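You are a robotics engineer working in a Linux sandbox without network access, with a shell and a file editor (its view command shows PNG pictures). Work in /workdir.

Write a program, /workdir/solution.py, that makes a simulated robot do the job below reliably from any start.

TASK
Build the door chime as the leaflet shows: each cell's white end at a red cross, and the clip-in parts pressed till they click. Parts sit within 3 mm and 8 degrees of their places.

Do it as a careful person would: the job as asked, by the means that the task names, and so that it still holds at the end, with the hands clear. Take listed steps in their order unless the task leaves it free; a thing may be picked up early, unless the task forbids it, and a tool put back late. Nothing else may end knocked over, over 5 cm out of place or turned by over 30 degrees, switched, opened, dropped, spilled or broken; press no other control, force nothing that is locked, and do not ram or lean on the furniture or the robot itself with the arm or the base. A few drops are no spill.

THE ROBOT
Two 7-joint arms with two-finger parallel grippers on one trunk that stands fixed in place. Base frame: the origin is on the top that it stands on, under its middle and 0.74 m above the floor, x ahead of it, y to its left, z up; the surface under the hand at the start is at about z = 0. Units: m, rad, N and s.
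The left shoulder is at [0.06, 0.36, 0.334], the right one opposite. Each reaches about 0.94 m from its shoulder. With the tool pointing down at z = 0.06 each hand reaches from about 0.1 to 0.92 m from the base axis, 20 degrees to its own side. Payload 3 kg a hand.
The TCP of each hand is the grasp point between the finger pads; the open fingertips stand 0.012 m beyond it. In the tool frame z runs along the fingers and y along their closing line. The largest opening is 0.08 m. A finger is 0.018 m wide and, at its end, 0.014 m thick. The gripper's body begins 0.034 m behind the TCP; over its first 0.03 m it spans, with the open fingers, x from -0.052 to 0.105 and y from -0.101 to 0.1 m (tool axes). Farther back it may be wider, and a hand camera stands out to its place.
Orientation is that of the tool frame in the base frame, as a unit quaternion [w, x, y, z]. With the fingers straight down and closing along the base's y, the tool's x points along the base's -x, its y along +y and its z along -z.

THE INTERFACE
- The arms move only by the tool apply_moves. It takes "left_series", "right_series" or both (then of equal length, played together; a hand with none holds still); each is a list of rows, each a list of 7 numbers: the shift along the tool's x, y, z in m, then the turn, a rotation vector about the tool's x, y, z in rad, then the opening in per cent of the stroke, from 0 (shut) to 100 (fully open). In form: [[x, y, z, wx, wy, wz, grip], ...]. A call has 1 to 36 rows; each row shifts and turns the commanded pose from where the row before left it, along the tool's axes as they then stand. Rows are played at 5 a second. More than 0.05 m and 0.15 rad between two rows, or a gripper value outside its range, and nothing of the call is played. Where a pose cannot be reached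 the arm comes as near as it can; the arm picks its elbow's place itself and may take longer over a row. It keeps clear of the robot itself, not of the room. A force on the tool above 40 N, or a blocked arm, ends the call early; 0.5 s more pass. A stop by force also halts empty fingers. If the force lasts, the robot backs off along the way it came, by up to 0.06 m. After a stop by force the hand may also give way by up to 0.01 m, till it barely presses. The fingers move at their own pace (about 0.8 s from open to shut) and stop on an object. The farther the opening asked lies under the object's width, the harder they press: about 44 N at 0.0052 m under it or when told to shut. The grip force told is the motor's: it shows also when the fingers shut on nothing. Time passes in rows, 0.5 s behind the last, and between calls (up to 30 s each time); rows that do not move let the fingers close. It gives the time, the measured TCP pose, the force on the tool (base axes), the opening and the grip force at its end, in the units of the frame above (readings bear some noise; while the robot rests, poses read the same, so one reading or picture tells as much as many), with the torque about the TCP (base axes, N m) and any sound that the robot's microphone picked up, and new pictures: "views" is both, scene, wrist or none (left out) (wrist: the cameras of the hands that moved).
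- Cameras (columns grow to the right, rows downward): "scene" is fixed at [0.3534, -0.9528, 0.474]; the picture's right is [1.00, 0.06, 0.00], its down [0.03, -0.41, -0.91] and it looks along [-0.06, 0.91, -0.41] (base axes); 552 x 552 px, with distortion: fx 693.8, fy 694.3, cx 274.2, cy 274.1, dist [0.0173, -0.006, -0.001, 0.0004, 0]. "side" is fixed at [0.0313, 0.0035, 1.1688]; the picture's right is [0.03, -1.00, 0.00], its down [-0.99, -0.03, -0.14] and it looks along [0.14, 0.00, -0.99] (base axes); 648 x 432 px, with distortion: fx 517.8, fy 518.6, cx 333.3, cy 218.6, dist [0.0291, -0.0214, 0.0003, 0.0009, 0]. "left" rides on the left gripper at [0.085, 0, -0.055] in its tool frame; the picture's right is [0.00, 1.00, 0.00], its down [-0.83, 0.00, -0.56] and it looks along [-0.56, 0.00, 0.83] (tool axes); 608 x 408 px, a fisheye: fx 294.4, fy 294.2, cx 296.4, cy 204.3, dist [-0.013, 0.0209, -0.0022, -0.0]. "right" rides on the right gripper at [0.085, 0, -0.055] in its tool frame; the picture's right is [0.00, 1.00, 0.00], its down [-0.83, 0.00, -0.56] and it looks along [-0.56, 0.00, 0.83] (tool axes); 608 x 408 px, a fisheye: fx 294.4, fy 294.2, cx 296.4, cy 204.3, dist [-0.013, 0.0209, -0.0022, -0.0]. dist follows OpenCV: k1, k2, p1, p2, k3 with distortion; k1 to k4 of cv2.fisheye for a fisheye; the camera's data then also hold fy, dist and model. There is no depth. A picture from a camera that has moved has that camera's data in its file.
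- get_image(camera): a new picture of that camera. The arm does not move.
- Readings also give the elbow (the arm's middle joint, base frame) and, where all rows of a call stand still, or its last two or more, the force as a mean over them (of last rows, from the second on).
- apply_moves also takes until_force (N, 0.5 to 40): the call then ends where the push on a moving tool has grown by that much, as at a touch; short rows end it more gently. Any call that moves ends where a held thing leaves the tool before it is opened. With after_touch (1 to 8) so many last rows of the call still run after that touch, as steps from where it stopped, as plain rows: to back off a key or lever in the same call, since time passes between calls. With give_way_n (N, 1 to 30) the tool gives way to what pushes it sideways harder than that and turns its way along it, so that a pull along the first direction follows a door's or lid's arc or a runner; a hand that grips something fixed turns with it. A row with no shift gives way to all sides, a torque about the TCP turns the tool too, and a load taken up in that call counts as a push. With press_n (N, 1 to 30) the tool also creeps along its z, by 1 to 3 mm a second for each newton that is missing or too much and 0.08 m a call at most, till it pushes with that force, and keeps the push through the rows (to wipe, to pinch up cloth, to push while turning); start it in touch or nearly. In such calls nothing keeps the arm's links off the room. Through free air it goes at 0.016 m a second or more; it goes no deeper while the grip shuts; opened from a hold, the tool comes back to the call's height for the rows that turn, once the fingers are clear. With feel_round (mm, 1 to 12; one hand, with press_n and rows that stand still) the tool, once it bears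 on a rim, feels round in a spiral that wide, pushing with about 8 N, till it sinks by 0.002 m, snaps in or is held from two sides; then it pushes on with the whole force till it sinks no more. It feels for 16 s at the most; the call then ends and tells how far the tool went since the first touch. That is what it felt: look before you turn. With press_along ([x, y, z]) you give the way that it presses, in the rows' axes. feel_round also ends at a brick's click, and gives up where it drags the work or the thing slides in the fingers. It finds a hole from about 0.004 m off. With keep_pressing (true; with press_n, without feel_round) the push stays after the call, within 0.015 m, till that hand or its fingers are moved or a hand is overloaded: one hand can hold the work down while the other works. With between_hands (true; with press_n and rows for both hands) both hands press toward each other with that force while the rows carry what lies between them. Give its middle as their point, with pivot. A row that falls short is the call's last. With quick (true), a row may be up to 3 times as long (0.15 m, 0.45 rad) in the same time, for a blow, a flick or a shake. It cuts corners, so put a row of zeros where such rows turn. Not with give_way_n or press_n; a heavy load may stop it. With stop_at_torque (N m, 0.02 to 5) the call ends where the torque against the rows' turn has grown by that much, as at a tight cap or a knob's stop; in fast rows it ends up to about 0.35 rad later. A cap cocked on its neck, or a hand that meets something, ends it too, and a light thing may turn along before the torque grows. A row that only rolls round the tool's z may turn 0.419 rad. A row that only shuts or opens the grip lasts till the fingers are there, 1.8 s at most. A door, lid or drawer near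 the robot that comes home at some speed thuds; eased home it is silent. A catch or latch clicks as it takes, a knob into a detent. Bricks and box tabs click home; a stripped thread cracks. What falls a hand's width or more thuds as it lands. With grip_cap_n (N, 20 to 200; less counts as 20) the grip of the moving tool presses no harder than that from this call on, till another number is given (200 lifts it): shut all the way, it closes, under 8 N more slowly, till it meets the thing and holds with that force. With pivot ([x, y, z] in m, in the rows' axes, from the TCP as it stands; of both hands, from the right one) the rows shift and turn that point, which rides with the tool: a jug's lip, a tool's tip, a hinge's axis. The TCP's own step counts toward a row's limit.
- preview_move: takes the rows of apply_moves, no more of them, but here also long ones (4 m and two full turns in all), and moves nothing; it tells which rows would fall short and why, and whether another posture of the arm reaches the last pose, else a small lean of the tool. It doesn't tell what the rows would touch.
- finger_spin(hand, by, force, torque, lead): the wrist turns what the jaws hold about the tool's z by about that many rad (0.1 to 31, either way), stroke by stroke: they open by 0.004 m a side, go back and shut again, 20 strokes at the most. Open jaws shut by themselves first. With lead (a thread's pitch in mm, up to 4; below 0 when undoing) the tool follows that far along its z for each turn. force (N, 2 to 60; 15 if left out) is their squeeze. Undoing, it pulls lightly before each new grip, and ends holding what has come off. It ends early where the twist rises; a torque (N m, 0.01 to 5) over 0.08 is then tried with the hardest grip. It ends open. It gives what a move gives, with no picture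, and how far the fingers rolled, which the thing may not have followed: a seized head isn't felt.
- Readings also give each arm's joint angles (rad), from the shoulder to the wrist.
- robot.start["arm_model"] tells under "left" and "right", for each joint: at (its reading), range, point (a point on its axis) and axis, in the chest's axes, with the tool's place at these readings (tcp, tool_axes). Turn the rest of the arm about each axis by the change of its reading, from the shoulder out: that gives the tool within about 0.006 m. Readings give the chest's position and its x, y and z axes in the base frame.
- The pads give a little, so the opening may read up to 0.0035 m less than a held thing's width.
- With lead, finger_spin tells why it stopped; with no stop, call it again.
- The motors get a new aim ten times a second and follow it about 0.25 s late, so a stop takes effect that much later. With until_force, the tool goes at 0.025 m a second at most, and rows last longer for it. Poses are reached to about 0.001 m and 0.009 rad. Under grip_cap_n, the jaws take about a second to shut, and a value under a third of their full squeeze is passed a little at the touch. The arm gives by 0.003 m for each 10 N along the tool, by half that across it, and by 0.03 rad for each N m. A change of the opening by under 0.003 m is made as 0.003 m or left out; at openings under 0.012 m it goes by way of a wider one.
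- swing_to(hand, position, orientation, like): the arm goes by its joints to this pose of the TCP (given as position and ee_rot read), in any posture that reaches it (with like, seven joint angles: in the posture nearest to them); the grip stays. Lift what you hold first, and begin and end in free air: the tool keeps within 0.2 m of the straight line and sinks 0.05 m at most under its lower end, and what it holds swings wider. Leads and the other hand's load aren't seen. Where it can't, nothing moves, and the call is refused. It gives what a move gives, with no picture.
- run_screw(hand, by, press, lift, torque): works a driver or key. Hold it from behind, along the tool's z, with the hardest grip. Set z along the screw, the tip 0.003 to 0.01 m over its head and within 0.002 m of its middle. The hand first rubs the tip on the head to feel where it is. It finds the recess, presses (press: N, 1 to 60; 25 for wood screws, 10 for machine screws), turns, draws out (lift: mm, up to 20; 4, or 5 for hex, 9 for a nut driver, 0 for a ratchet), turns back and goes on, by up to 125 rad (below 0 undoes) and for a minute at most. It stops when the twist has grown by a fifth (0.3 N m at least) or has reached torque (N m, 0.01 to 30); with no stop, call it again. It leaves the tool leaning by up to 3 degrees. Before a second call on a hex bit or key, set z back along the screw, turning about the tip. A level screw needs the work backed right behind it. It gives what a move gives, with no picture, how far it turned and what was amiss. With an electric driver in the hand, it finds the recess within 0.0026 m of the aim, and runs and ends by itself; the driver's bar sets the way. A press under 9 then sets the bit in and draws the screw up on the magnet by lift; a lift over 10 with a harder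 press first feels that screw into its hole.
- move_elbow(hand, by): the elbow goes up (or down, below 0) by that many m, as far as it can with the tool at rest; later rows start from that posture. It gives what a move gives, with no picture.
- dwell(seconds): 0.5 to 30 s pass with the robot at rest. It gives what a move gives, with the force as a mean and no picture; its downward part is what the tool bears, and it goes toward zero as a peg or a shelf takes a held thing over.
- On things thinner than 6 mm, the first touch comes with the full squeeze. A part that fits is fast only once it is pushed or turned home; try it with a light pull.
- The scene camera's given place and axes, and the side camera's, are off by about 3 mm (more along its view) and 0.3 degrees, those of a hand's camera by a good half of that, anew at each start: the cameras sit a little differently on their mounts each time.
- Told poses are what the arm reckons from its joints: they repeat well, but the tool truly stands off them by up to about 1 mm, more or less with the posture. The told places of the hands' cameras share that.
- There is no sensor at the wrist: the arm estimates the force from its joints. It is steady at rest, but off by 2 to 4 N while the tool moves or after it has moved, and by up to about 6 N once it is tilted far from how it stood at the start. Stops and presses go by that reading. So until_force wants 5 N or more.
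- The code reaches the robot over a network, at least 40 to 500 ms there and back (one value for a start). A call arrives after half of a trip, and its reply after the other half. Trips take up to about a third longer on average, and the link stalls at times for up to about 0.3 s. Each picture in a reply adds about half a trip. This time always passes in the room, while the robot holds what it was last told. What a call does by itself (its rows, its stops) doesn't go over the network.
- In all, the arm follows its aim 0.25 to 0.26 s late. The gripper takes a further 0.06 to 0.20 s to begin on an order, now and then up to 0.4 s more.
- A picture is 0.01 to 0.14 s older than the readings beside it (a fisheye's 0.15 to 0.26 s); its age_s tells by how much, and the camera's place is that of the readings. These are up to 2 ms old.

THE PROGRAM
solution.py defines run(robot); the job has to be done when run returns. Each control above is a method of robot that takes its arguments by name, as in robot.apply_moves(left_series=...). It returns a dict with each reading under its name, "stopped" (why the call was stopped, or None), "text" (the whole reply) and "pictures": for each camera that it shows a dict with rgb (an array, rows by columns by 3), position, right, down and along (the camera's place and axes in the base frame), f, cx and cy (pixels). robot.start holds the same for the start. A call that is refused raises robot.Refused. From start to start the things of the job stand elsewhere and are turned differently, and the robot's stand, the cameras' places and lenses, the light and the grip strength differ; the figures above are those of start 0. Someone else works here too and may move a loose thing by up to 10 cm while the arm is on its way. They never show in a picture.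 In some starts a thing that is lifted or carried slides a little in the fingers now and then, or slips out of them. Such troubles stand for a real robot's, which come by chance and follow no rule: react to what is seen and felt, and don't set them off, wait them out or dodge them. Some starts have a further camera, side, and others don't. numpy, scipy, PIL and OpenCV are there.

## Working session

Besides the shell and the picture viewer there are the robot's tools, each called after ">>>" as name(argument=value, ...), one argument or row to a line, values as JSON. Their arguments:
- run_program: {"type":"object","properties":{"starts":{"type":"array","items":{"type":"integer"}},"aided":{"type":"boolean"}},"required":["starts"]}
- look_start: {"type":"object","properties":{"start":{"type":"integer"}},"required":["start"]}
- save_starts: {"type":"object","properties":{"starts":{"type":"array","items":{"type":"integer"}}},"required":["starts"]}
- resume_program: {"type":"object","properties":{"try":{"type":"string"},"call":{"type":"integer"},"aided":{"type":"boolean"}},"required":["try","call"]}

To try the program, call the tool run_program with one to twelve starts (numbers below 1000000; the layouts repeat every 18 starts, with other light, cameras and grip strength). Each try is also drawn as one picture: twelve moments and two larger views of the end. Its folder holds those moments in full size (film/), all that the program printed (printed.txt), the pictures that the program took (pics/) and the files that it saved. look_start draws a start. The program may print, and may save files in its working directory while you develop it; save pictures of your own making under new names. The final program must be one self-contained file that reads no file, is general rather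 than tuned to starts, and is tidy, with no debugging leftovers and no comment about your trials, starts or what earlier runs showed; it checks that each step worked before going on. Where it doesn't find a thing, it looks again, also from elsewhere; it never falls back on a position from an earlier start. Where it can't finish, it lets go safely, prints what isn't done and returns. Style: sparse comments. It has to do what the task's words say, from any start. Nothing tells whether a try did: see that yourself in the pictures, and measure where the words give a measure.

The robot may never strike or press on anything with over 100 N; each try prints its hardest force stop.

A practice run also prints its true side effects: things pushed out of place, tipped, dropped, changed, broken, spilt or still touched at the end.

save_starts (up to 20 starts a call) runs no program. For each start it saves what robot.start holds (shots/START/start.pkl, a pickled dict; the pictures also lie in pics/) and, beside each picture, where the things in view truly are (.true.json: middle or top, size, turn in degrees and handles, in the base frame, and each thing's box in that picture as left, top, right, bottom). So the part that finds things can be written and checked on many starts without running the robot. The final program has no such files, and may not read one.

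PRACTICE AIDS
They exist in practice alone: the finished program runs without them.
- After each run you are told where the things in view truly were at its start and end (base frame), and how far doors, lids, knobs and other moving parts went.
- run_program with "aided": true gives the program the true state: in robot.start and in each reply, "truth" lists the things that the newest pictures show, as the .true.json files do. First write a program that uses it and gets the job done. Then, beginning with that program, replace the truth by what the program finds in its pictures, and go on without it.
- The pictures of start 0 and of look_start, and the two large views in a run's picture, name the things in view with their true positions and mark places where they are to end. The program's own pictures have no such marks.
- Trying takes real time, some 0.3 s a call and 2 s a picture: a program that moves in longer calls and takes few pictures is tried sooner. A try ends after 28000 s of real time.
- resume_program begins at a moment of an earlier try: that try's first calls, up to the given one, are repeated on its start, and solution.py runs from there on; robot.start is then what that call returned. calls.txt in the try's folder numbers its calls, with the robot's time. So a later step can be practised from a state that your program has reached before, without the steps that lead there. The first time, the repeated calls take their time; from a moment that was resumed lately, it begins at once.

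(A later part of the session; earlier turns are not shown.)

```bash
cd /workdir; python - <<'E'
def sub(f,a,b):
    s=open(f).read(); assert s.count(a)==1,(f,a,s.count(a)); open(f,'w').write(s.replace(a,b))
f='src/j_work.py'
sub(f,'NEARLY_STILL = (3 * MM, 3 * MM, 0.7 * MM, 0.002, 0.002, 0.02)','NEARLY_STILL = (3 * MM, 3 * MM, 0.5 * MM, FIXED, FIXED, 0.02)')
sub(f,'self.plate = frame(pose[:3, 3], yawed(','self.plate = frame((*pose[:2, 3], PLATE_TOP), yawed(')
sub(f,'''            part.pose = pose if part.sigma is ASKEW else levelled(kind, pose, part.pose)
''','''            part.pose = pose
''')
s=open(f).read(); i=s.index('# ---------------------------------------------------------------- the work'); j=s.index('    def set_down(self, arm):')
s=s[:i]+'''# ---------------------------------------------------------------- the work

IN_FINGERS = (2 * MM, 0.5 * MM, FIXED, FIXED, FIXED, 0.004)
PUSHES = (15, 26, 37)
ON_RIM = 4.5 * MM
RETRIES = np.array([(0, 0, 0), (0, 0, 0), (1.3, 1.3, 0), (-1.3, -1.3, 0), (1.3, -1.3, 0), (-1.3, 1.3, 0)]) * MM


class Builder(Scout):
    """Picks, puts and presses."""

    def pick(self, arm, part, grip, exactly=False):
        arm.opening, planned = grip.opening, part.pose
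        self.last_aim = (arm, planned @ grip.pose)
        view = self.go(arm, planned @ grip.pose, RISE)
        part.checked = False
        if not self.locate(view, part) or np.dot(gap(planned, part.pose), (1, 0.04)) > 8 * MM:
            raise Trouble(f"the {part.kind.name} is not where it was")
        goal = part.pose @ grip.pose
        arm.lower(goal)
        note('at part', step_between(goal, arm.pose))
        if gap(arm.pose, goal)[0] > 2.5 * MM:
            raise Trouble(f"the fingers met something on their way to the {part.kind.name}")
        arm.opening = 0.0
        view = arm.glide([arm.pose], look=exactly)
        note('width', arm.width - grip.width)
        if not max(grip.width - 4 * MM, 0.5 * MM) < arm.width < grip.width + 1.5 * MM:
            arm.rise(RISE, grip.opening)
            raise Trouble(f"the fingers did not get the {part.kind.name}")
        self.loose.remove(part)
        arm.held, part.in_hand = part, inverse(grip.shut)
        if exactly:
            self.measure_hold(arm, view)
        arm.rise(RISE)

    def measure_hold(self, arm, view):
        """Measures where the part sits between the pads; tells how far that is from where it was taken to be."""
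        part = arm.held
        pose = view.tool @ part.in_hand
        if part.kind in BARS:
            beyond = bar_end(view, part.kind, pose)
            found, quality = shifted(pose, (beyond or 0.0) * view.tool[:3, 0]), float(beyond is not None)
        else:
            found, quality = fit([view], part.kind.shape, pose, self.scene(part), IN_FINGERS, (8, 4, 2), view.tool[:3, :3])
        note('hold', step_between(part.in_hand, inverse(view.tool) @ found), quality)
        if quality < 0.4:
            return np.inf
        part.in_hand = inverse(view.tool) @ found
        return gap(pose, found)[0]

    def let_go(self, arm, opening, look=False):
        part, arm.held = arm.held, None
        part.pose = arm.pose @ part.in_hand
        self.loose.append(part)
        return arm.rise(RISE, opening, look)

    def carry(self, arm, pose):
        """Brings the held part over a pose, and gives the view there."""
        self.last_aim = (arm, pose @ inverse(arm.held.in_hand))
        return self.go(arm, self.last_aim[1], RISE)

    def put(self, arm, pose, opening):
        part = arm.held
        self.carry(arm, pose)
        goal = pose @ inverse(part.in_hand)
        arm.lower(goal)
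        note('put', step_between(goal, arm.pose))
        if arm.pose[2, 3] - goal[2, 3] > 12 * MM:
            raise Trouble(f"the {part.kind.name} met something on its way down")
        as_planned = arm.pose[2, 3] - goal[2, 3] < 3 * MM
        self.let_go(arm, opening)
        part.pose, part.sigma, part.checked = levelled(part.kind, part.pose, pose), ON_TABLE, as_planned

    def push(self, arm, kind, home, forces=PUSHES):
        """Pushes down ever harder till the part clicks, is down, or proves to be on the rim.

        home: the tool's pose once all is in. Tells whether it clicked, and how far above home the tool is."""
        for force in forces:
            clicked = arm.lower(shifted(home, -force / 2500 * EZ), force, force / 2500 + 7 * MM)
            height = arm.pose[2, 3] - home[2, 3]
            note('push', force, step_between(home, arm.pose), clicked)
            if clicked or height > ON_RIM or height < (-3 if kind.clips else 1.2) * MM:
                break
        return clicked, height

    def insert(self, arm, move):
        """Takes the held part down into its seat; tells whether it is home."""
        part, kind = arm.held, arm.held.kind
        view = self.carry(arm, shifted(move.pose, kind.let_go * EZ))
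        for offset in RETRIES:
            if self.measure_hold(arm, view) > (0.5 + 0.5 * part.setbacks) * MM and kind not in BARS:
                raise Trouble(f"the {kind.name} has slid in the fingers")
            self.follow_plate(view)
            home = self.plate @ frame(offset) @ move.seat @ inverse(part.in_hand)
            if kind.let_go:
                arm.lower(shifted(home, kind.let_go * EZ), 7, 6 * MM)
                note('bar down', step_between(home, arm.pose))
                if arm.pose[2, 3] - home[2, 3] < kind.let_go + 2.5 * MM:
                    return False
            else:
                clicked, height = self.push(arm, kind, home, PUSHES[:1] if move.seat[2, 2] < 0.999 else PUSHES)
                if clicked or height < ON_RIM:
                    return clicked or (not kind.clips and abs(height) < 1.2 * MM)
            view = arm.rise(0.02, look=True)
        raise Trouble(f"the {kind.name} does not go into its place")

    def press(self, kind, seat):
        """Presses a part with shut fingers; tells whether it is home."""
        tools = [seat @ frame((kind.top + FINGERTIP) * EZ, yawed(yaw, DOWN)) for yaw in YAWS[::3]]
        options = [(arm, tool) for arm in self.arms_for(self.plate[:3, 3]) for tool in sorted(tools, key=lambda tool: gap(arm.pose, self.plate @ tool)[1])]
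        for arm, tool in options:
            room, touch = self.room(arm, parked=True), shifted(self.plate @ tool, 3 * MM * EZ)
            if room.tool_gaps(touch[None], hand_boxes(0.0))[0] > 0.5 * MM and entries(room, touch, 0.03, hand_boxes(0.0)):
                arm.opening = 0.0
                self.follow_plate(self.go(arm, touch, 0.03))
                clicked, height = self.push(arm, kind, self.plate @ tool)
                arm.rise(RISE)
                return clicked or abs(height) < 2.5 * MM
        raise Trouble(f"no hand gets to the top of the {kind.name}")

    def settle(self, part, place, home=False):
        """Counts a part that stands in its seat as fitted, once it is pressed home."""
        seat = min((place @ twin for twin in part.kind.twins), key=lambda seat: gap(self.plate @ seat, part.pose)[1])
        self.loose.remove(part)
        self.seated.append((part.kind, seat))
        try:
            if not home and not self.press(part.kind, seat):
                raise Trouble(f"the {part.kind.name} is not home")
        except Trouble:
            self.seated.pop()
            self.loose.append(part)
            part.sigma, part.checked = ASKEW, False
            raise

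    def in_seat(self, part, place):
        pose = self.plate @ place
        return np.linalg.norm(part.centre - apply(pose, part.kind.centre)) < 3 * MM and turn_between(part.kind, pose, part.pose) < 8 * DEG

'''+s[j:]
open(f,'w').write(s)
s=open(f).read(); i=s.index('    def make_room(self, part):'); j=s.index('    def install(self, kind, place):')
s=s[:i]+'''    def make_room(self, part, place):
        """Takes another part that lies close to that place out of the way."""
        for other in sorted(self.loose, key=lambda other: other.distance(place)):
            if other is not part and other.kind not in BARS and other.distance(place) < 0.1:
                self.inspect(other)
                planner = Planner(self, other)
                planner.spots = [spot for spot in planner.spots if np.linalg.norm(spot - place) > 0.16]
                move = planner.aside()
                if move:
                    self.pick(move.arm, other, move.grip)
                    return self.put(move.arm, move.pose, move.grip.opening)
        raise Trouble(f"no way to bring the {part.kind.name} to its place")

    def advance(self, kind, place, shunned):
        """Makes one move toward a step of the leaflet; tells whether the step is done."""
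        if not any(part.kind is kind for part in self.loose) or (kind in self.missing() and kind in self.last_seen):
            self.search(kind, self.last_seen.pop(kind, self.plate[:3, 3]))
        part = min((part for part in self.loose if part.kind is kind),
                   key=lambda part: (not self.in_seat(part, place), part.setbacks // 3, not part.checked,
                                     min(arm.strain(part.centre) + 0.3 * arm.parked() for arm in self.arms)))
        part.setbacks += 1
        self.inspect(part)
        if part.kind is not kind:
            return False
        if self.in_seat(part, place):
            self.settle(part, place)
            return True
        for avoided in [shunned, ()][not shunned:]:
            planner = Planner(self, part, avoided)
            move = planner.toward(place)
            if move:
                break
        else:
            self.make_room(part, part.centre if planner.last_moves else (self.plate @ place)[:3, 3])
            return False
        note('move', kind.name, move.arm.side, part.centre, up_axis(part.pose), '->', move.pose[:3, 3], up_axis(move.pose), move.seat is not None)
        self.pick(move.arm, part, move.grip, exactly=move.seat is not None)
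        if move.seat is None:
            self.put(move.arm, move.pose, move.grip.opening)
        else:
            home = self.insert(move.arm, move)
            self.let_go(move.arm, move.grip.width + 4 * MM)
            self.settle(part, place, home)
        part.setbacks -= 1
        return move.seat is not None

'''+s[j:]
open(f,'w').write(s)
f='src/i_plan.py'
sub(f,'''        if len(self.reached) > 1500:
            raise Trouble(f"no way found for the {self.kind.name}")
        if key not in self.reached:
            self.reached[key] = len(entries(room, tool, RISE, hand)) > 0''','''        if key not in self.reached:
            self.reached[key] = len(self.reached) < 1500 and len(entries(room, tool, RISE, hand)) > 0''')
sub(f,'''            if moves:
                return moves
        raise Trouble(f"no hand gets to the place of the {self.kind.name}")''','''            if moves:
                break
        return moves''')
sub(f,'''        """The first of the fewest moves that stand the part up and bring it to that place on the plate."""''','''        """The first of the fewest moves that stand the part up and bring it to that place on the plate, or None."""''')
sub(f,'''        for spare in range(least, min(least + 3, 5)):
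            move = self.first_move(self.part.pose, spare)
            if move:
                return move
        raise Trouble(f"no way to take the {self.kind.name} where it lies")''','''        spares = range(least, min(least + 3, 5)) if self.last_moves else ()
        return next(filter(None, (self.first_move(self.part.pose, spare) for spare in spares)), None)''')
f='src/f_move.py'
sub(f,'''        return bool(self.play(poses or [goal], until_force=force).get("heard"))''','''        reply = self.play(poses or [goal], until_force=force)
        if self.held and "left the tool" in str(reply["stopped"]):
            raise Trouble(f"the {self.held.kind.name} has slipped out of the fingers")
        return any(sound in str(reply.get("heard")) for sound in ("snap", "click"))''')
E
sed -i 's/T=v.tool@S.CAMERA/T=S.shifted(v.tool@S.CAMERA,[.001,0,.001])/; s/clip=p.kind not in S.BARS;/clip=p.kind.clips;/; s/if seat is not None and p.kind not in S.BARS and h<.0025/if seat is not None and p.kind.clips and h<.0025/' fake.py
grep -rh "left the tool" runs/*/log.txt runs/*/printed.txt | head -3; ./build.sh exp/log.py; ./fk.sh /tmp/fk2.txt 3 8; cat /tmp/fk2.txt; cat /tmp/fk1.txt | grep -v RESULT | sed 's/^\[[0-9]*\] //' | sort | uniq -c | sort -rn | head -20
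```

```text
 761.0    stop: stopped in row 4 (right hand): the held thing left the tool; the commanded pose is now the measured one | heard: None | F [-1.6, -1.3, 0.9] z 66.2 w 0.0
 761.0 PRINT the right arm stopped: stopped in row 4 (right hand): the held thing left the tool; the commanded pose is now the measured one; trying again
the right arm stopped: stopped in row 4 (right hand): the held thing left the tool; the commanded pose is now the measured one; trying again
1949 solution.py
[8] no camera can be brought there; trying again
[8] no camera can be brought there; trying again
[8] no camera can be brought there; trying again
[8] no camera can be brought there; trying again
[8] no camera can be brought there; trying again
[8] no camera can be brought there; trying again
[8] no camera can be brought there; trying again
[8] no camera can be brought there; trying again
[8] no camera can be brought there; trying again
[8] Stopped, as no camera can be brought there. Not fitted: coil, terminal block, cell, cell, strap, long resonator, short resonator, bar mount, bar mount, bar mount, bar mount, long tone bar, short tone bar.
[8] RESULT 8 - 0 seated 1 clock 206 real 47 {'[v': 22}
[3] no short resonator is to be seen; trying again
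[3] no short resonator is to be seen; trying again
[3] no short resonator is to be seen; trying again
[3] no short resonator is to be seen; trying again
[3] no short resonator is to be seen; trying again
[3] no short resonator is to be seen; trying again
[3] no short resonator is to be seen; trying again
[3] no short resonator is to be seen; trying again
[3] no short resonator is to be seen; trying again
[3] Stopped, as no short resonator is to be seen. Not fitted: short resonator, bar mount, bar mount, bar mount, bar mount, long tone bar, short tone bar.
[3] RESULT 3 - 0 seated 7 clock 1360 real 149 {'[v': 242}
     15 The door chime is built.
     13 no way for the left arm; trying again
      9 no short resonator is to be seen; trying again
      9 no camera can be brought there; trying again
      7 no way for the right arm; trying again
      2 the bar mount is not home; trying again
      2 the bar mount does not go into its place; trying again
      1 the terminal block met something on its way down; trying again
      1 the long resonator is not where it was; trying again
      1 the cell has slid too far in the fingers; trying again
      1 Stopped, as no short resonator is to be seen. Not fitted: short resonator, bar mount, bar mount, bar mount, bar mount, long tone bar, short tone bar.
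      1 Stopped, as no camera can be brought there. Not fitted: coil, terminal block, cell, cell, strap, long resonator, short resonator, bar mount, bar mount, bar mount, bar mount, long tone bar, short tone bar.
```

```bash
cd /workdir; export OMP_NUM_THREADS=1; ./lg.sh /tmp/fk/8-0/log.txt | tail -42 | head -22; cat > x.py <<'E'
from dev import *
from truth import things
for s in (8,3):
    print(s,'; '.join(f"{t['name']} {t['centre'][0]:.2f},{t['centre'][1]:.2f},{t['yaw']:.0f}" for t in things(s)))
for f in ('/tmp/fk/8-0/v021.pkl','/tmp/fk/3-0/v020.pkl'):
    v=loadv(f); print([(n,(p[:3,3]*1e3).round().tolist()) for n,p in v.d['loose']])
E
python x.py
```

```text
 102.9 move coil right (480.2 -417.9 12.0 mm) (1 0 0) -> (393.8 -620.0 12.0 mm) (1 0 0) False
 112.4 locate [0.0 0.1 0.0 mm | 0.0 -0.0 -0.1 deg] 0.989   [v015] r
 115.5 at part [0.0 -0.0 0.0 mm | 0.0 -0.0 0.0 deg]
 115.5       FAKE grasp coil pad 0.45
 117.1 width -0.00157
 128.7 put [0.0 0.0 0.0 mm | -0.0 0.0 -0.0 deg]   [v016] r
 130.9 move coil right (410.0 -620.0 12.0 mm) (1 0 0) -> (410.0 -620.0 0.0 mm) (0 0 1) False
 133.2 locate [0.3 0.2 0.0 mm | -0.0 0.0 0.0 deg] 1   [v017] r
 136.4 at part [-0.0 -0.0 -0.0 mm | -0.0 -0.0 -0.0 deg]
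 136.4       FAKE grasp coil pad 0.45
 138.0 width -0.00138
 157.8 put [0.0 0.0 -0.0 mm | -0.0 -0.0 -0.0 deg]   [v018] r
 160.0 move coil right (410.0 -620.0 16.2 mm) (0 0 1) -> (295.1 -51.0 7.0 mm) (0 0 1) True
 167.0 locate [0.2 -0.3 0.0 mm | 0.0 0.0 -0.0 deg] 0.936   [v019] r
 170.3 at part [-0.0 -0.0 -0.0 mm | -0.0 -0.0 -0.0 deg]
 170.3       FAKE grasp coil pad 1.00
 172.3 width -0.0017   [v020] r
 172.3 hold [0.1 -0.4 -0.0 mm | -0.0 0.0 0.1 deg] 0.955
 178.7 hold [-0.0 0.0 -0.0 mm | 0.0 0.0 0.1 deg] 0.935   [v021] r
 178.7 plate [0.1 0.2 0.3 mm | -0.0 0.0 0.0 deg] 0.966
 178.7       FAKE snap coil [-0.3 -0.2 2.1 mm | -0.0 0.0 0.1 deg]
 183.4    stop: force | heard: snap | F [0.0, 0.0, 0.0] z 31.1 w 22.3
8 bar mount 0.44,-0.10,14; bar mount 0.48,-0.02,-65; bar mount 0.56,0.17,-21; bar mount 0.25,0.18,-163; cell strap 0.23,-0.46,-80; chime back plate 0.29,-0.13,-90; chime cell 0.42,-0.35,180; chime cell 0.42,-0.43,180; door chime leaflet 0.63,-0.14,-95; long resonator 0.22,0.09,-64; long tone bar 0.40,0.15,-90; short resonator 0.30,0.09,-103; short tone bar 0.45,0.15,-90; striker coil 0.48,-0.42,7; striker coil 0.13,-0.47,-81; terminal block 0.31,-0.35,150
3 bar mount 0.13,0.26,-29; bar mount 0.49,0.09,-169; bar mount 0.25,0.23,150; bar mount 0.49,0.18,109; cell strap 0.31,-0.18,-89; chime back plate 0.34,0.02,-90; chime cell 0.47,-0.20,180; chime cell 0.47,-0.28,180; door chime leaflet 0.70,0.05,-90; long resonator 0.52,0.01,173; long tone bar 0.45,0.30,-90; short resonator 0.39,0.31,122; short tone bar 0.50,0.30,-90; striker coil 0.38,-0.42,-95; striker coil 0.29,-0.28,150; terminal block 0.38,-0.36,-102
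[('long tone bar', [398.0, 154.0, 6.0]), ('short tone bar', [450.0, 156.0, 6.0]), ('strap', [231.0, -456.0, -0.0]), ('bar mount', [237.0, 181.0, 8.0]), ('cell', [422.0, -432.0, 4.0]), ('bar mount', [448.0, -98.0, 8.0]), ('terminal block', [317.0, -357.0, 7.0]), ('coil', [130.0, -452.0, 12.0]), ('cell', [422.0, -346.0, 4.0]), ('bar mount', [489.0, -28.0, 8.0]), ('bar mount', [568.0, 161.0, 8.0]), ('short resonator', [317.0, 89.0, 10.0]), ('long resonator', [230.0, 94.0, 10.0])]
[('long tone bar', [450.0, 304.0, 6.0]), ('short tone bar', [500.0, 304.0, 6.0]), ('strap', [309.0, -183.0, 0.0]), ('bar mount', [243.0, 231.0, 8.0]), ('coil', [308.0, -289.0, 12.0]), ('cell', [472.0, -195.0, 4.0]), ('terminal block', [379.0, -347.0, 7.0]), ('bar mount', [487.0, 191.0, 8.0]), ('bar mount', [479.0, 88.0, 8.0]), ('cell', [472.0, -281.0, 4.0]), ('bar mount', [137.0, 255.0, 8.0]), ('long resonator', [378.0, 294.0, 10.0]), ('long resonator', [514.0, -4.0, 10.0])]
```

```bash
cd /workdir; export OMP_NUM_THREADS=1; cat > x.py <<'E'
from dev import *
import fake, S, time
class R:
    start=pickle.load(open('shots/8/start.pkl','rb'))
b=Builder(R); b.plate,b.leaflet,b.loose=fake.world(S,8); b.clutter=[]
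hand=hand_boxes(.08)
for point in ([.13,-.47,.012],[.16,-.40,.012],[.06,-.5,.012],[.13,.26,.008]):
  point=np.array(point); print(point)
  for st in ((0.16, 0), (0.2, 25), (0.2, -20), (0.28, 0), (0.3, 30), (0.42, 20),(.26,-15),(.3,-20),(.36,0),(.22,50),(.3,55),(.4,-10)):
    out=[]
    for arm in b.arms:
        room=b.room(arm,parked=True); away=point-arm.chain.base[:3,3]; handy=np.arctan2(away[1],away[0]); ok=[]
        for turn in [0,30,-30,60,-60,90,-90,135,-135,180]:
            tool=aimed(point,*st,handy+turn*DEG)
            if room.tool_gaps(tool[None],hand)[0]>.02 and entries(room,tool,0.,hand): ok.append(turn)
        out.append(ok)
    print('  ',st,out)
E
python x.py; cat plan_test.py | head -40
```

```text
[ 0.13 -0.47  0.01]
   (0.16, 0) [[], []]
   (0.2, 25) [[], []]
   (0.2, -20) [[], []]
   (0.28, 0) [[], []]
   (0.3, 30) [[], []]
   (0.42, 20) [[], []]
   (0.26, -15) [[], []]
   (0.3, -20) [[], [135, -135, 180]]
   (0.36, 0) [[], []]
   (0.22, 50) [[], [0, 30, -30, 60, -60]]
   (0.3, 55) [[], [0, 30, -30, 60, -60, 90, -90]]
   (0.4, -10) [[], [90, -90, 135, -135, 180]]
[ 0.16 -0.4   0.01]
   (0.16, 0) [[], []]
   (0.2, 25) [[], []]
   (0.2, -20) [[-90], []]
   (0.28, 0) [[], []]
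   (0.3, 30) [[], []]
   (0.42, 20) [[], []]
   (0.26, -15) [[-90], []]
   (0.3, -20) [[-60, -90], [135, -135, 180]]
   (0.36, 0) [[-90], []]
   (0.22, 50) [[135], [0, 30, -30, 60, -60]]
   (0.3, 55) [[], [0, 30, -30, 60, -60, 90, -90]]
   (0.4, -10) [[-60], [135, -135, 180]]
[ 0.06 -0.5   0.01]
   (0.16, 0) [[], []]
   (0.2, 25) [[], []]
   (0.2, -20) [[], []]
   (0.28, 0) [[], []]
   (0.3, 30) [[], []]
   (0.42, 20) [[], []]
   (0.26, -15) [[], []]
   (0.3, -20) [[], [135, -135, 180]]
   (0.36, 0) [[], []]
   (0.22, 50) [[], [0, 30, -30, 60, -60, -90]]
   (0.3, 55) [[], [0, 30, -30, 60, -60, 90, -90]]
   (0.4, -10) [[], [90, -90, 135, -135, 180]]
[0.13 0.26 0.01]
   (0.16, 0) [[], []]
   (0.2, 25) [[], []]
   (0.2, -20) [[], [0, 30, 60]]
   (0.28, 0) [[], []]
   (0.3, 30) [[], []]
   (0.42, 20) [[], []]
   (0.26, -15) [[], [0, 30, 60]]
   (0.3, -20) [[-135, 180], [0, 30, 60, -60, 90]]
   (0.36, 0) [[], [0, 30]]
   (0.22, 50) [[0, 30, -30, 60], [-60, -90, -135, 180]]
   (0.3, 55) [[0, 30, 60, 90, -90], [-90, -135]]
   (0.4, -10) [[-135, 180], [30, 60, 90]]
from dev import *
import pickle,time,sys
from truth import things
src=open('exp/common.py').read(); exec(src[src.index('KN ='):src.index('_count =')]); exec(src[src.index('def from_truth'):])
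OFF={MOUNT:180,COIL:0,TERMINAL:0,SHORT_RESONATOR:270,LONG_RESONATOR:270}
def make(s):
    class R: start=pickle.load(open(f'shots/{s}/start.pkl','rb'))
    T=things(s)
    if not any('back plate' in t['name'] for t in T):
        bar=[t for t in T if t['name']=='long tone bar'][0]['centre']; T.append(dict(name='chime back plate',centre=[bar[0]-.105,bar[1]-.285,0],yaw=-90))
    b=Builder(R); from_truth(b,T)
    for p,t in zip(b.loose,[t for t in T if t['name'] in KN]):
        p.doubt=.003
        if p.kind in OFF:
            q=p.kind.resting(p.kind.rests[0],0,t['centre']); y=np.arctan2(q[1,2],q[0,2])
            p.pose=p.kind.resting(p.kind.rests[0],(t['yaw']+OFF[p.kind])*DEG-y,t['centre'])
    return b
if __name__=='__main__':
  for s in map(int,sys.argv[1:]):
    b=make(s); out=[]; t=time.time()
    for kind,place in STEPS:
        ps=[p for p in b.loose if p.kind is kind]
        if not ps: out.append('?'); continue
        part=ps[0]; o=''
        while True:
            try: m=Planner(b,part,place).move()
            except Trouble: o+='X(%s %s)'%(kind.name,part.centre); b.loose.remove(part); break
            o+=m.arm.side[0]; part.pose=m.pose
            if m.seat is not None: b.loose.remove(part); b.seated.append((kind,m.seat)); break
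        out.append(o)
    print(s,' '.join(out),round(time.time()-t))
```

```bash
cd /workdir; python - <<'E'
def sub(f,a,b):
    s=open(f).read(); assert s.count(a)==1,(f,a,s.count(a)); open(f,'w').write(s.replace(a,b))
f='src/j_work.py'
sub(f,'''CLOSE = ((0.16, 0), (0.2, 25), (0.2, -20), (0.28, 0), (0.3, 30), (0.42, 20))
WIDE = ((0.3, 25), (0.3, 0), (0.42, 20), (0.45, 0))''','''CLOSE = ((0.16, 0), (0.2, 25), (0.2, -20), (0.22, 50), (0.28, 0), (0.3, 30), (0.3, 55), (0.3, -20), (0.42, 20))
WIDE = ((0.3, 25), (0.3, 0), (0.3, 55), (0.42, 20), (0.45, 0), (0.4, -10))''')
sub(f,'''        if not any(part.kind is kind for part in self.loose) or (kind in self.missing() and kind in self.last_seen):
            self.search(kind, self.last_seen.pop(kind, self.plate[:3, 3]))
        part = min((part for part in self.loose if part.kind is kind),
                   key=lambda part: (not self.in_seat(part, place), part.setbacks // 3, not part.checked,
                                     min(arm.strain(part.centre) + 0.3 * arm.parked() for arm in self.arms)))
        part.setbacks += 1''','''        part = self.choose(kind, place)
        part.setbacks += 1''')
sub(f,'''    def advance(self, kind, place, shunned):''','''    def choose(self, kind, place):
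        """The handiest part of that kind, or one that may have been taken for another; failing that, it searches."""
        def candidates():
            return [part for part in self.loose if part.kind is kind or (part.kind.paint == kind.paint and not part.checked)]
        if not candidates() or (kind in self.missing() and kind in self.last_seen):
            self.search(kind, self.last_seen.pop(kind, self.plate[:3, 3]))
        return min(candidates(), key=lambda part: (
            part.kind is not kind, not self.in_seat(part, place), part.setbacks // 3, not part.checked,
            min(arm.strain(part.centre) + 0.3 * arm.parked() for arm in self.arms)))

    def advance(self, kind, place, shunned):''')
E
cat >> exp/log.py <<'E'
_sc = Arm.swing_clear
def _swing_clear(self, room, goals):
    state = dict(side=self.side, angles=self.angles, pose=self.pose, room=room, goals=goals, boxes=self.boxes())
    try:
        return _sc(self, room, goals)
    except Trouble:
        state['room'] = dict(detail=vars(room.detail), bulk=vars(room.bulk), other=room.other); state['boxes'] = [vars(b) for b in state['boxes']]
        pickle.dump(state, open('noway%04d.pkl' % _clock[0], 'wb')); note('    noway goals', len(goals), self.angles.round(2).tolist(), self.pose[:3, 3]); raise
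Arm.swing_clear = _swing_clear
E
./build.sh exp/log.py; rm -rf /tmp/fk; (NOSAVE=1 ./fk.sh /tmp/fk2.txt 3 8 13 10 6 9 15 1 2 4 5 7 11 12 14 16 17 0 > /dev/null 2>&1 &) ; sleep 420; cat /tmp/fk2.txt
```

```text
1964 solution.py
[3] The door chime is built.
[3] RESULT 3 - 0 seated 14 clock 972 real 134 {'[v': 101}
[8] no way for the right arm; trying again
[8] The door chime is built.
[8] RESULT 8 - 0 seated 14 clock 1134 real 152 {'JOINT LIMIT': 3, '[v': 109}
[13] The door chime is built.
[13] RESULT 13 - 0 seated 14 clock 1012 real 153 {'COLLISION': 1, '[v': 112}
[10] The door chime is built.
[10] RESULT 10 - 0 seated 14 clock 1123 real 144 {'COLLISION': 1, '[v': 108}
```

>>> run_program(
  starts=[36,37,38,39],
)

```text
start 36: the program ran to its end; ended at 1847 s after 740 calls; force stops 3, the hardest at 45 N; side effects: none; picture: runs/017_start36/film.png
truly, at the start (base frame, m): long tone bar middle [0.35, 0.305, 0.019], turned -90.0 degrees; short tone bar middle [0.4, 0.305, 0.019], turned -90.0 degrees; chime cell middle [0.372, -0.197, 0.017], turned 180.0 degrees; chime cell middle [0.372, -0.283, 0.017], turned 180.0 degrees; bar mount middle [0.381, 0.185, 0.008], turned 45.0 degrees; bar mount middle [0.293, 0.22, 0.008], turned -30.0 degrees; bar mount middle [0.207, 0.31, 0.008], turned -2.0 degrees; bar mount middle [0.232, 0.41, 0.008], turned 13.0 degrees; long resonator middle [0.43, 0.043, 0.01], turned -103.0 degrees; short resonator middle [0.113, 0.238, 0.01], turned -137.0 degrees; striker coil middle [0.44, -0.204, 0.012], turned 7.0 degrees; striker coil middle [0.249, -0.404, 0.012], turned 33.0 degrees; terminal block middle [0.148, -0.245, 0.007], turned -36.0 degrees; cell strap middle [0.235, -0.233, 0.006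], turned 124.0 degrees; door chime leaflet middle [0.591, 0.02, 0.133], turned -92.0 degrees
truly, at the end (base frame, m): long tone bar middle [0.194, 0.017, 0.031], turned 90.0 degrees; short tone bar middle [0.294, 0.019, 0.031], turned 90.0 degrees; chime cell middle [0.265, -0.065, 0.02], turned -179.0 degrees; chime cell middle [0.223, -0.065, 0.02], turned 0.0 degrees; bar mount middle [0.193, 0.073, 0.019], turned 90.0 degrees; bar mount middle [0.194, -0.038, 0.019], turned -90.0 degrees; bar mount middle [0.293, 0.065, 0.019], turned -90.0 degrees; bar mount middle [0.294, -0.029, 0.019], turned -90.0 degrees; long resonator middle [0.167, 0.017, 0.024], turned 90.0 degrees; short resonator middle [0.32, 0.018, 0.024], turned -90.0 degrees; striker coil middle [0.243, 0.097, 0.024], turned -90.0 degrees; striker coil middle [0.244, 0.045, 0.024], turned -90.0 degrees; terminal block middle [0.244, -0.001, 0.018], turned -90.0 degrees; cell strap middle [0.244, -0.065, 0.04], turned -90.0 degrees
no way for the right arm; trying again
the strap is not where it was; trying again
no way for the right arm; trying again
no way for the left arm; trying again
the long resonator does not go into its place; trying again
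no way for the right arm; trying again
no way for the left arm; trying again
the short resonator is not where it was; trying again
the fingers met something on their way to the short resonator; trying again
no way for the left arm; trying again
the back plate is not where it was; trying again
the fingers did not get the short tone bar; trying again
the short tone bar is not where it was; trying again
The door chime is built.

start 37: the program ran to its end; ended at 1351 s after 539 calls; force stops 2, the hardest at 44 N; side effects: none; picture: runs/017_start37/film.png
truly, at the start (base frame, m): long tone bar middle [0.45, 0.505, 0.019], turned -90.0 degrees; short tone bar middle [0.5, 0.505, 0.019], turned -90.0 degrees; chime cell middle [0.472, 0.003, 0.017], turned 180.0 degrees; chime cell middle [0.472, -0.083, 0.017], turned 180.0 degrees; bar mount middle [0.617, 0.47, 0.008], turned 116.0 degrees; bar mount middle [0.418, 0.39, 0.008], turned 108.0 degrees; bar mount middle [0.526, 0.345, 0.008], turned 12.0 degrees; bar mount middle [0.268, 0.639, 0.008], turned -66.0 degrees; long resonator middle [0.272, 0.53, 0.01], turned -141.0 degrees; short resonator middle [0.388, 0.467, 0.01], turned -111.0 degrees; striker coil middle [0.407, -0.128, 0.012], turned -13.0 degrees; striker coil middle [0.351, 0.005, 0.012], turned -35.0 degrees; terminal block middle [0.21, -0.228, 0.007], turned -37.0 degrees; cell strap middle [0.555, -0.081, 0.006], turned -86.0 degrees; door chime leaflet middle [0.679, 0.173, 0.133], turned -89.0 degrees; chime back plate middle [0.345, 0.22, 0.022], turned -90.0 degrees
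truly, at the end (base frame, m): long tone bar middle [0.293, 0.233, 0.035], turned 90.0 degrees; short tone bar middle [0.5, 0.505, 0.019], turned -90.0 degrees; chime cell middle [0.362, 0.137, 0.02], turned 0.0 degrees; chime cell middle [0.322, 0.138, 0.02], turned 0.0 degrees; bar mount middle [0.393, 0.267, 0.019], turned -90.0 degrees; bar mount middle [0.293, 0.276, 0.019], turned 89.0 degrees; bar mount middle [0.293, 0.165, 0.019], turned -91.0 degrees; bar mount middle [0.393, 0.173, 0.019], turned -90.0 degrees; long resonator middle [0.267, 0.221, 0.024], turned 90.0 degrees; short resonator middle [0.42, 0.22, 0.024], turned -90.0 degrees; striker coil middle [0.343, 0.3, 0.024], turned -90.0 degrees; striker coil middle [0.343, 0.248, 0.024], turned -90.0 degrees; terminal block middle [0.343, 0.202, 0.018], turned -90.0 degrees; cell strap middle [0.343, 0.138, 0.04], turned 90.0 degrees
no way for the left arm; trying again
the short resonator has slid in the fingers; trying again
the long tone bar is not home; trying again
no way for the right arm; trying again
the long tone bar is not where it was; trying again
the long tone bar is not home; trying again
the fingers did not get the long tone bar; trying again
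the long tone bar is not where it was; trying again
the long tone bar is not where it was; trying again
the long tone bar is not where it was; trying again
the long resonator is not where it was; trying again
Stopped, as the long resonator is not where it was. Not fitted: long tone bar, short tone bar.

start 38: the program ran to its end; ended at 1958 s after 757 calls; force stops 2, the hardest at 43 N; side effects: none; picture: runs/017_start38/film.png
truly, at the start (base frame, m): long tone bar middle [0.4, 0.155, 0.019], turned -90.0 degrees; short tone bar middle [0.45, 0.155, 0.019], turned -90.0 degrees; chime cell middle [0.422, -0.347, 0.017], turned 180.0 degrees; chime cell middle [0.422, -0.433, 0.017], turned 180.0 degrees; bar mount middle [0.119, -0.118, 0.008], turned 34.0 degrees; bar mount middle [0.451, -0.093, 0.008], turned 30.0 degrees; bar mount middle [0.338, 0.134, 0.008], turned 177.0 degrees; bar mount middle [0.295, 0.129, 0.008], turned -52.0 degrees; long resonator middle [0.177, 0.066, 0.01], turned -23.0 degrees; short resonator middle [0.146, 0.243, 0.01], turned -169.0 degrees; striker coil middle [0.471, -0.222, 0.012], turned 41.0 degrees; striker coil middle [0.319, -0.421, 0.012], turned -114.0 degrees; terminal block middle [0.333, -0.503, 0.007], turned -16.0 degrees; cell strap middle [0.467, -0.487, 0.006], turned -89.0 degrees; door chime leaflet middle [0.646, -0.132, 0.133], turned -87.0 degrees; chime back plate middle [0.295, -0.13, 0.022], turned -90.0 degrees
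truly, at the end (base frame, m): long tone bar middle [0.245, -0.134, 0.031], turned -86.0 degrees; short tone bar middle [0.45, 0.155, 0.019], turned -90.0 degrees; chime cell middle [0.279, -0.214, 0.02], turned 4.0 degrees; chime cell middle [0.323, -0.21, 0.02], turned -176.0 degrees; bar mount middle [0.341, -0.079, 0.019], turned -86.0 degrees; bar mount middle [0.249, -0.188, 0.019], turned -85.0 degrees; bar mount middle [0.241, -0.078, 0.019], turned 94.0 degrees; bar mount middle [0.348, -0.173, 0.019], turned -86.0 degrees; long resonator middle [0.218, -0.135, 0.024], turned -86.0 degrees; short resonator middle [0.371, -0.124, 0.024], turned -86.0 degrees; striker coil middle [0.289, -0.051, 0.024], turned -86.0 degrees; striker coil middle [0.293, -0.103, 0.024], turned -86.0 degrees; terminal block middle [0.296, -0.149, 0.018], turned -86.0 degrees; cell strap middle [0.301, -0.212, 0.04], turned -86.0 degrees
the strap is not where it was; trying again
the strap has slid in the fingers; trying again
the long resonator is not where it was; trying again
the long resonator is not where it was; trying again
no way for the right arm; trying again
no way for the right arm; trying again
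no way for the left arm; trying again
no way for the left arm; trying again
no way for the left arm; trying again
no way for the left arm; trying again
no way for the left arm; trying again
no way for the left arm; trying again
no way for the left arm; trying again
the left arm stopped: stopped in row 3 (left hand): the held thing left the tool; the commanded pose is now the measured one; trying again
the right arm stopped: stopped in row 4 (right hand): the held thing left the tool; the commanded pose is now the measured one; trying again
no way for the left arm; trying again
the back plate is not where it was; trying again
the back plate is not where it was; trying again
the back plate is not where it was; trying again
the long tone bar is not where it was; trying again
the short resonator is not where it was; trying again
the left arm stopped: stopped in row 1 (left hand): the held thing left the tool; the commanded pose is now the measured one; trying again
the fingers did not get the long tone bar; trying again
the fingers did not get the long tone bar; trying again
the fingers did not get the long tone bar; trying again
Stopped, as the fingers did not get the long tone bar. Not fitted: long tone bar, short tone bar.

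start 39: the program ran to its end; ended at 1480 s after 654 calls; force stops 2, the hardest at 44 N; side effects: none; picture: runs/017_start39/film.png
truly, at the start (base frame, m): long tone bar middle [0.45, 0.305, 0.019], turned -90.0 degrees; short tone bar middle [0.5, 0.305, 0.019], turned -90.0 degrees; chime cell middle [0.472, -0.197, 0.017], turned 180.0 degrees; chime cell middle [0.472, -0.283, 0.017], turned 180.0 degrees; bar mount middle [0.127, 0.261, 0.008], turned -29.0 degrees; bar mount middle [0.491, 0.091, 0.008], turned -169.0 degrees; bar mount middle [0.253, 0.226, 0.008], turned 150.0 degrees; bar mount middle [0.491, 0.181, 0.008], turned 109.0 degrees; long resonator middle [0.516, 0.013, 0.01], turned 173.0 degrees; short resonator middle [0.387, 0.312, 0.01], turned 122.0 degrees; striker coil middle [0.379, -0.423, 0.012], turned -95.0 degrees; striker coil middle [0.295, -0.282, 0.012], turned 150.0 degrees; terminal block middle [0.376, -0.36, 0.007], turned -102.0 degrees; cell strap middle [0.309, -0.184, 0.006], turned -89.0 degrees; door chime leaflet middle [0.696, 0.052, 0.133], turned -90.0 degrees; chime back plate middle [0.345, 0.02, 0.022], turned -90.0 degrees
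truly, at the end (base frame, m): long tone bar middle [0.45, 0.305, 0.019], turned -90.0 degrees; short tone bar middle [0.5, 0.305, 0.019], turned -90.0 degrees; chime cell middle [0.323, -0.065, 0.02], turned 0.0 degrees; chime cell middle [0.367, -0.065, 0.02], turned -179.0 degrees; bar mount middle [0.127, 0.261, 0.008], turned -29.0 degrees; bar mount middle [0.293, 0.073, 0.019], turned 91.0 degrees; bar mount middle [0.394, -0.028, 0.019], turned -90.0 degrees; bar mount middle [0.294, -0.037, 0.019], turned 91.0 degrees; long resonator middle [0.267, 0.018, 0.024], turned -89.0 degrees; short resonator middle [0.42, 0.019, 0.024], turned -90.0 degrees; striker coil middle [0.343, 0.045, 0.024], turned -90.0 degrees; striker coil middle [0.343, 0.097, 0.024], turned 91.0 degrees; terminal block middle [0.344, -0.001, 0.018], turned -89.0 degrees; cell strap middle [0.344, -0.065, 0.04], turned 91.0 degrees
the right arm stopped: stopped (right hand): the held thing left the tool; the commanded pose is now the measured one; trying again
no way for the left arm; trying again
the right arm stopped: stopped in row 3 (right hand): the held thing left the tool; the commanded pose is now the measured one; trying again
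the right arm stopped: stopped in row 10 (right hand): the held thing left the tool; the commanded pose is now the measured one; trying again
the short resonator has slid in the fingers; trying again
the bar mount does not go into its place; trying again
no way for the left arm; trying again
no way for the right arm; trying again
no way for the left arm; trying again
no way for the right arm; trying again
no way for the left arm; trying again
no way for the left arm; trying again
no way for the right arm; trying again
no way for the right arm; trying again
no way for the left arm; trying again
Stopped, as no way for the left arm. Not fitted: bar mount, long tone bar, short tone bar.
```

```bash
cd /workdir; cat /tmp/fk2.txt | tail -n +10 | grep -v "is built"; ./lg.sh runs/017_start37/log.txt | grep -v "at part\| width\| put \| \. " | sed -n '/move cell/,/move long res/p' | cut -c1-150; ./lg.sh runs/017_start37/log.txt | grep "inspect cell"
```

```text
[9] no way for the left arm; trying again
[9] RESULT 9 - 0 seated 14 clock 1012 real 137 {'JOINT LIMIT': 3, '[v': 103}
[6] no way for the right arm; trying again
[6] no way for the right arm; trying again
[6] no way for the left arm; trying again
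[6] no way for the left arm; trying again
[6] no way for the left arm; trying again
[6] RESULT 6 - 0 seated 14 clock 1206 real 147 {'JOINT LIMIT': 6, '[v': 118}
[1] RESULT 1 - 0 seated 14 clock 995 real 148 {'[v': 102}
[15] no way for the left arm; trying again
[15] RESULT 15 - 0 seated 14 clock 1020 real 159 {'JOINT LIMIT': 2, '[v': 110}
[4] RESULT 4 - 0 seated 14 clock 999 real 172 {'[v': 104}
[2] no way for the right arm; trying again
[2] RESULT 2 - 0 seated 14 clock 1237 real 209 {'[v': 107}
[5] no way for the left arm; trying again
[5] RESULT 5 - 0 seated 14 clock 1046 real 144 {'[v': 106}
[7] the bar mount has slid in the fingers; trying again
[7] RESULT 7 - 0 seated 14 clock 969 real 141 {'[v': 102}
[11] the short resonator is not where it was; trying again
[11] no way for the right arm; trying again
[11] no way for the right arm; trying again
[11] RESULT 11 - 0 seated 14 clock 1242 real 149 {'[v': 113}
[12] no way for the right arm; trying again
[12] no way for the left arm; trying again
[12] no way for the left arm; trying again
[12] no way for the left arm; trying again
[12] no way for the left arm; trying again
[12] no way for the left arm; trying again
[12] RESULT 12 - 0 seated 14 clock 1152 real 161 {'JOINT LIMIT': 5, '[v': 112}
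[14] RESULT 14 - 0 seated 14 clock 958 real 129 {'[v': 100}
[16] no way for the left arm; trying again
[16] no way for the left arm; trying again
[16] no way for the left arm; trying again
[16] RESULT 16 - 0 seated 14 clock 1187 real 161 {'[v': 115}
[17] no way for the left arm; trying again
[17] no way for the right arm; trying again
[17] no way for the left arm; trying again
[17] RESULT 17 - 0 seated 14 clock 1103 real 160 {'[v': 113}
[0] RESULT 0 - 0 seated 14 clock 1136 real 126 {'COLLISION': 1, '[v': 109}
 296.5 move cell left (471.2 3.5 16.9 mm) (0 0 1) -> (364.2 136.0 7.0 mm) (0 0 1) True
 298.1 locate [0.4 -0.2 -0.0 mm | 0.0 -0.0 -0.4 deg] 0.754   [v035] l
 303.0 hold [-1.3 0.6 -0.0 mm | -0.0 0.0 0.1 deg] 0.665
 305.8 hold [0.0 0.0 -0.0 mm | 0.0 -0.0 0.0 deg] 1   [v037] l
 305.8 plate [0.3 0.1 -0.2 mm | 0.0 0.0 0.1 deg] 0.843
 311.1    touch r18 F [-0.5, 1.6, 2.5] z 38.6 w 47.5
 311.1 push 15 [0.2 -0.0 -0.4 mm | 0.1 -0.1 -0.3 deg] False
 323.9 inspect cell <cell (0 0 1) 0.926 0.234 1 False>   [v038] r
 323.9 move cell left (470.8 -82.0 16.9 mm) (0 0 1) -> (322.7 136.3 7.0 mm) (0 0 1) True
 334.0 locate [0.9 -0.4 -0.0 mm | 0.0 -0.0 -0.7 deg] 0.811   [v039] l
 338.6 hold [-0.5 0.5 0.0 mm | -0.0 0.0 0.1 deg] 0.661
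 344.5 hold [-0.0 -0.0 0.0 mm | 0.0 0.0 -0.0 deg] 0.936   [v041] l
 344.5 plate [0.7 0.7 -0.2 mm | 0.0 0.0 -0.1 deg] 0.814
 349.6    touch r18 F [1.6, 0.4, -0.7] z 38.9 w 47.5
 349.6 push 15 [-0.1 -0.5 -0.1 mm | -0.0 -0.1 0.2 deg] False
 360.8 inspect strap None   [v042] r
 370.2 inspect strap None   [v043] r
 374.1 inspect strap <strap (0 0 1) 0.503 0.159 0.374 True>   [v044] r
 374.1 move strap left (554.4 -80.9 5.4 mm) (0 0 1) -> (344.1 136.9 34.0 mm) (0 0 1) True
 390.2 locate [0.2 0.8 1.4 mm | 2.2 -0.4 -0.1 deg] 0.58   [v045] l
 394.6 hold [0.3 0.4 0.0 mm | -0.0 -0.0 0.1 deg] 0.415
 400.6 hold [-0.1 -0.1 -0.0 mm | -0.0 -0.0 0.2 deg] 0.711   [v047] l
 400.6 plate [-0.2 -0.8 0.2 mm | -0.0 0.0 0.0 deg] 0.73
 405.5    touch r17 F [0.3, 1.7, 0.9] z 50.2 w 17.4
 405.5 push 15 [0.4 -0.4 1.7 mm | -0.1 0.3 -0.2 deg] False
 407.4    touch r7 heard: snap | F [0.4, 2.3, 3.5] z 49.0 w 17.4
 407.4 push 26 [-0.4 0.1 0.5 mm | -0.2 -0.1 0.4 deg] True
 420.9 inspect long resonator <long resonator (0 1 0) 0.944 0.259 0.121 False>   [v048] l
 420.9 move long resonator left (271.5 528.9 10.1 mm) (0 1 0) -> (198.5 745.3 42.0 mm) (-1 -0 -0) False
 296.5 inspect cell <cell (0 0 1) 0.863 0.118 1 False>   [v034] l
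 323.9 inspect cell <cell (0 0 1) 0.926 0.234 1 False>   [v038] r
```

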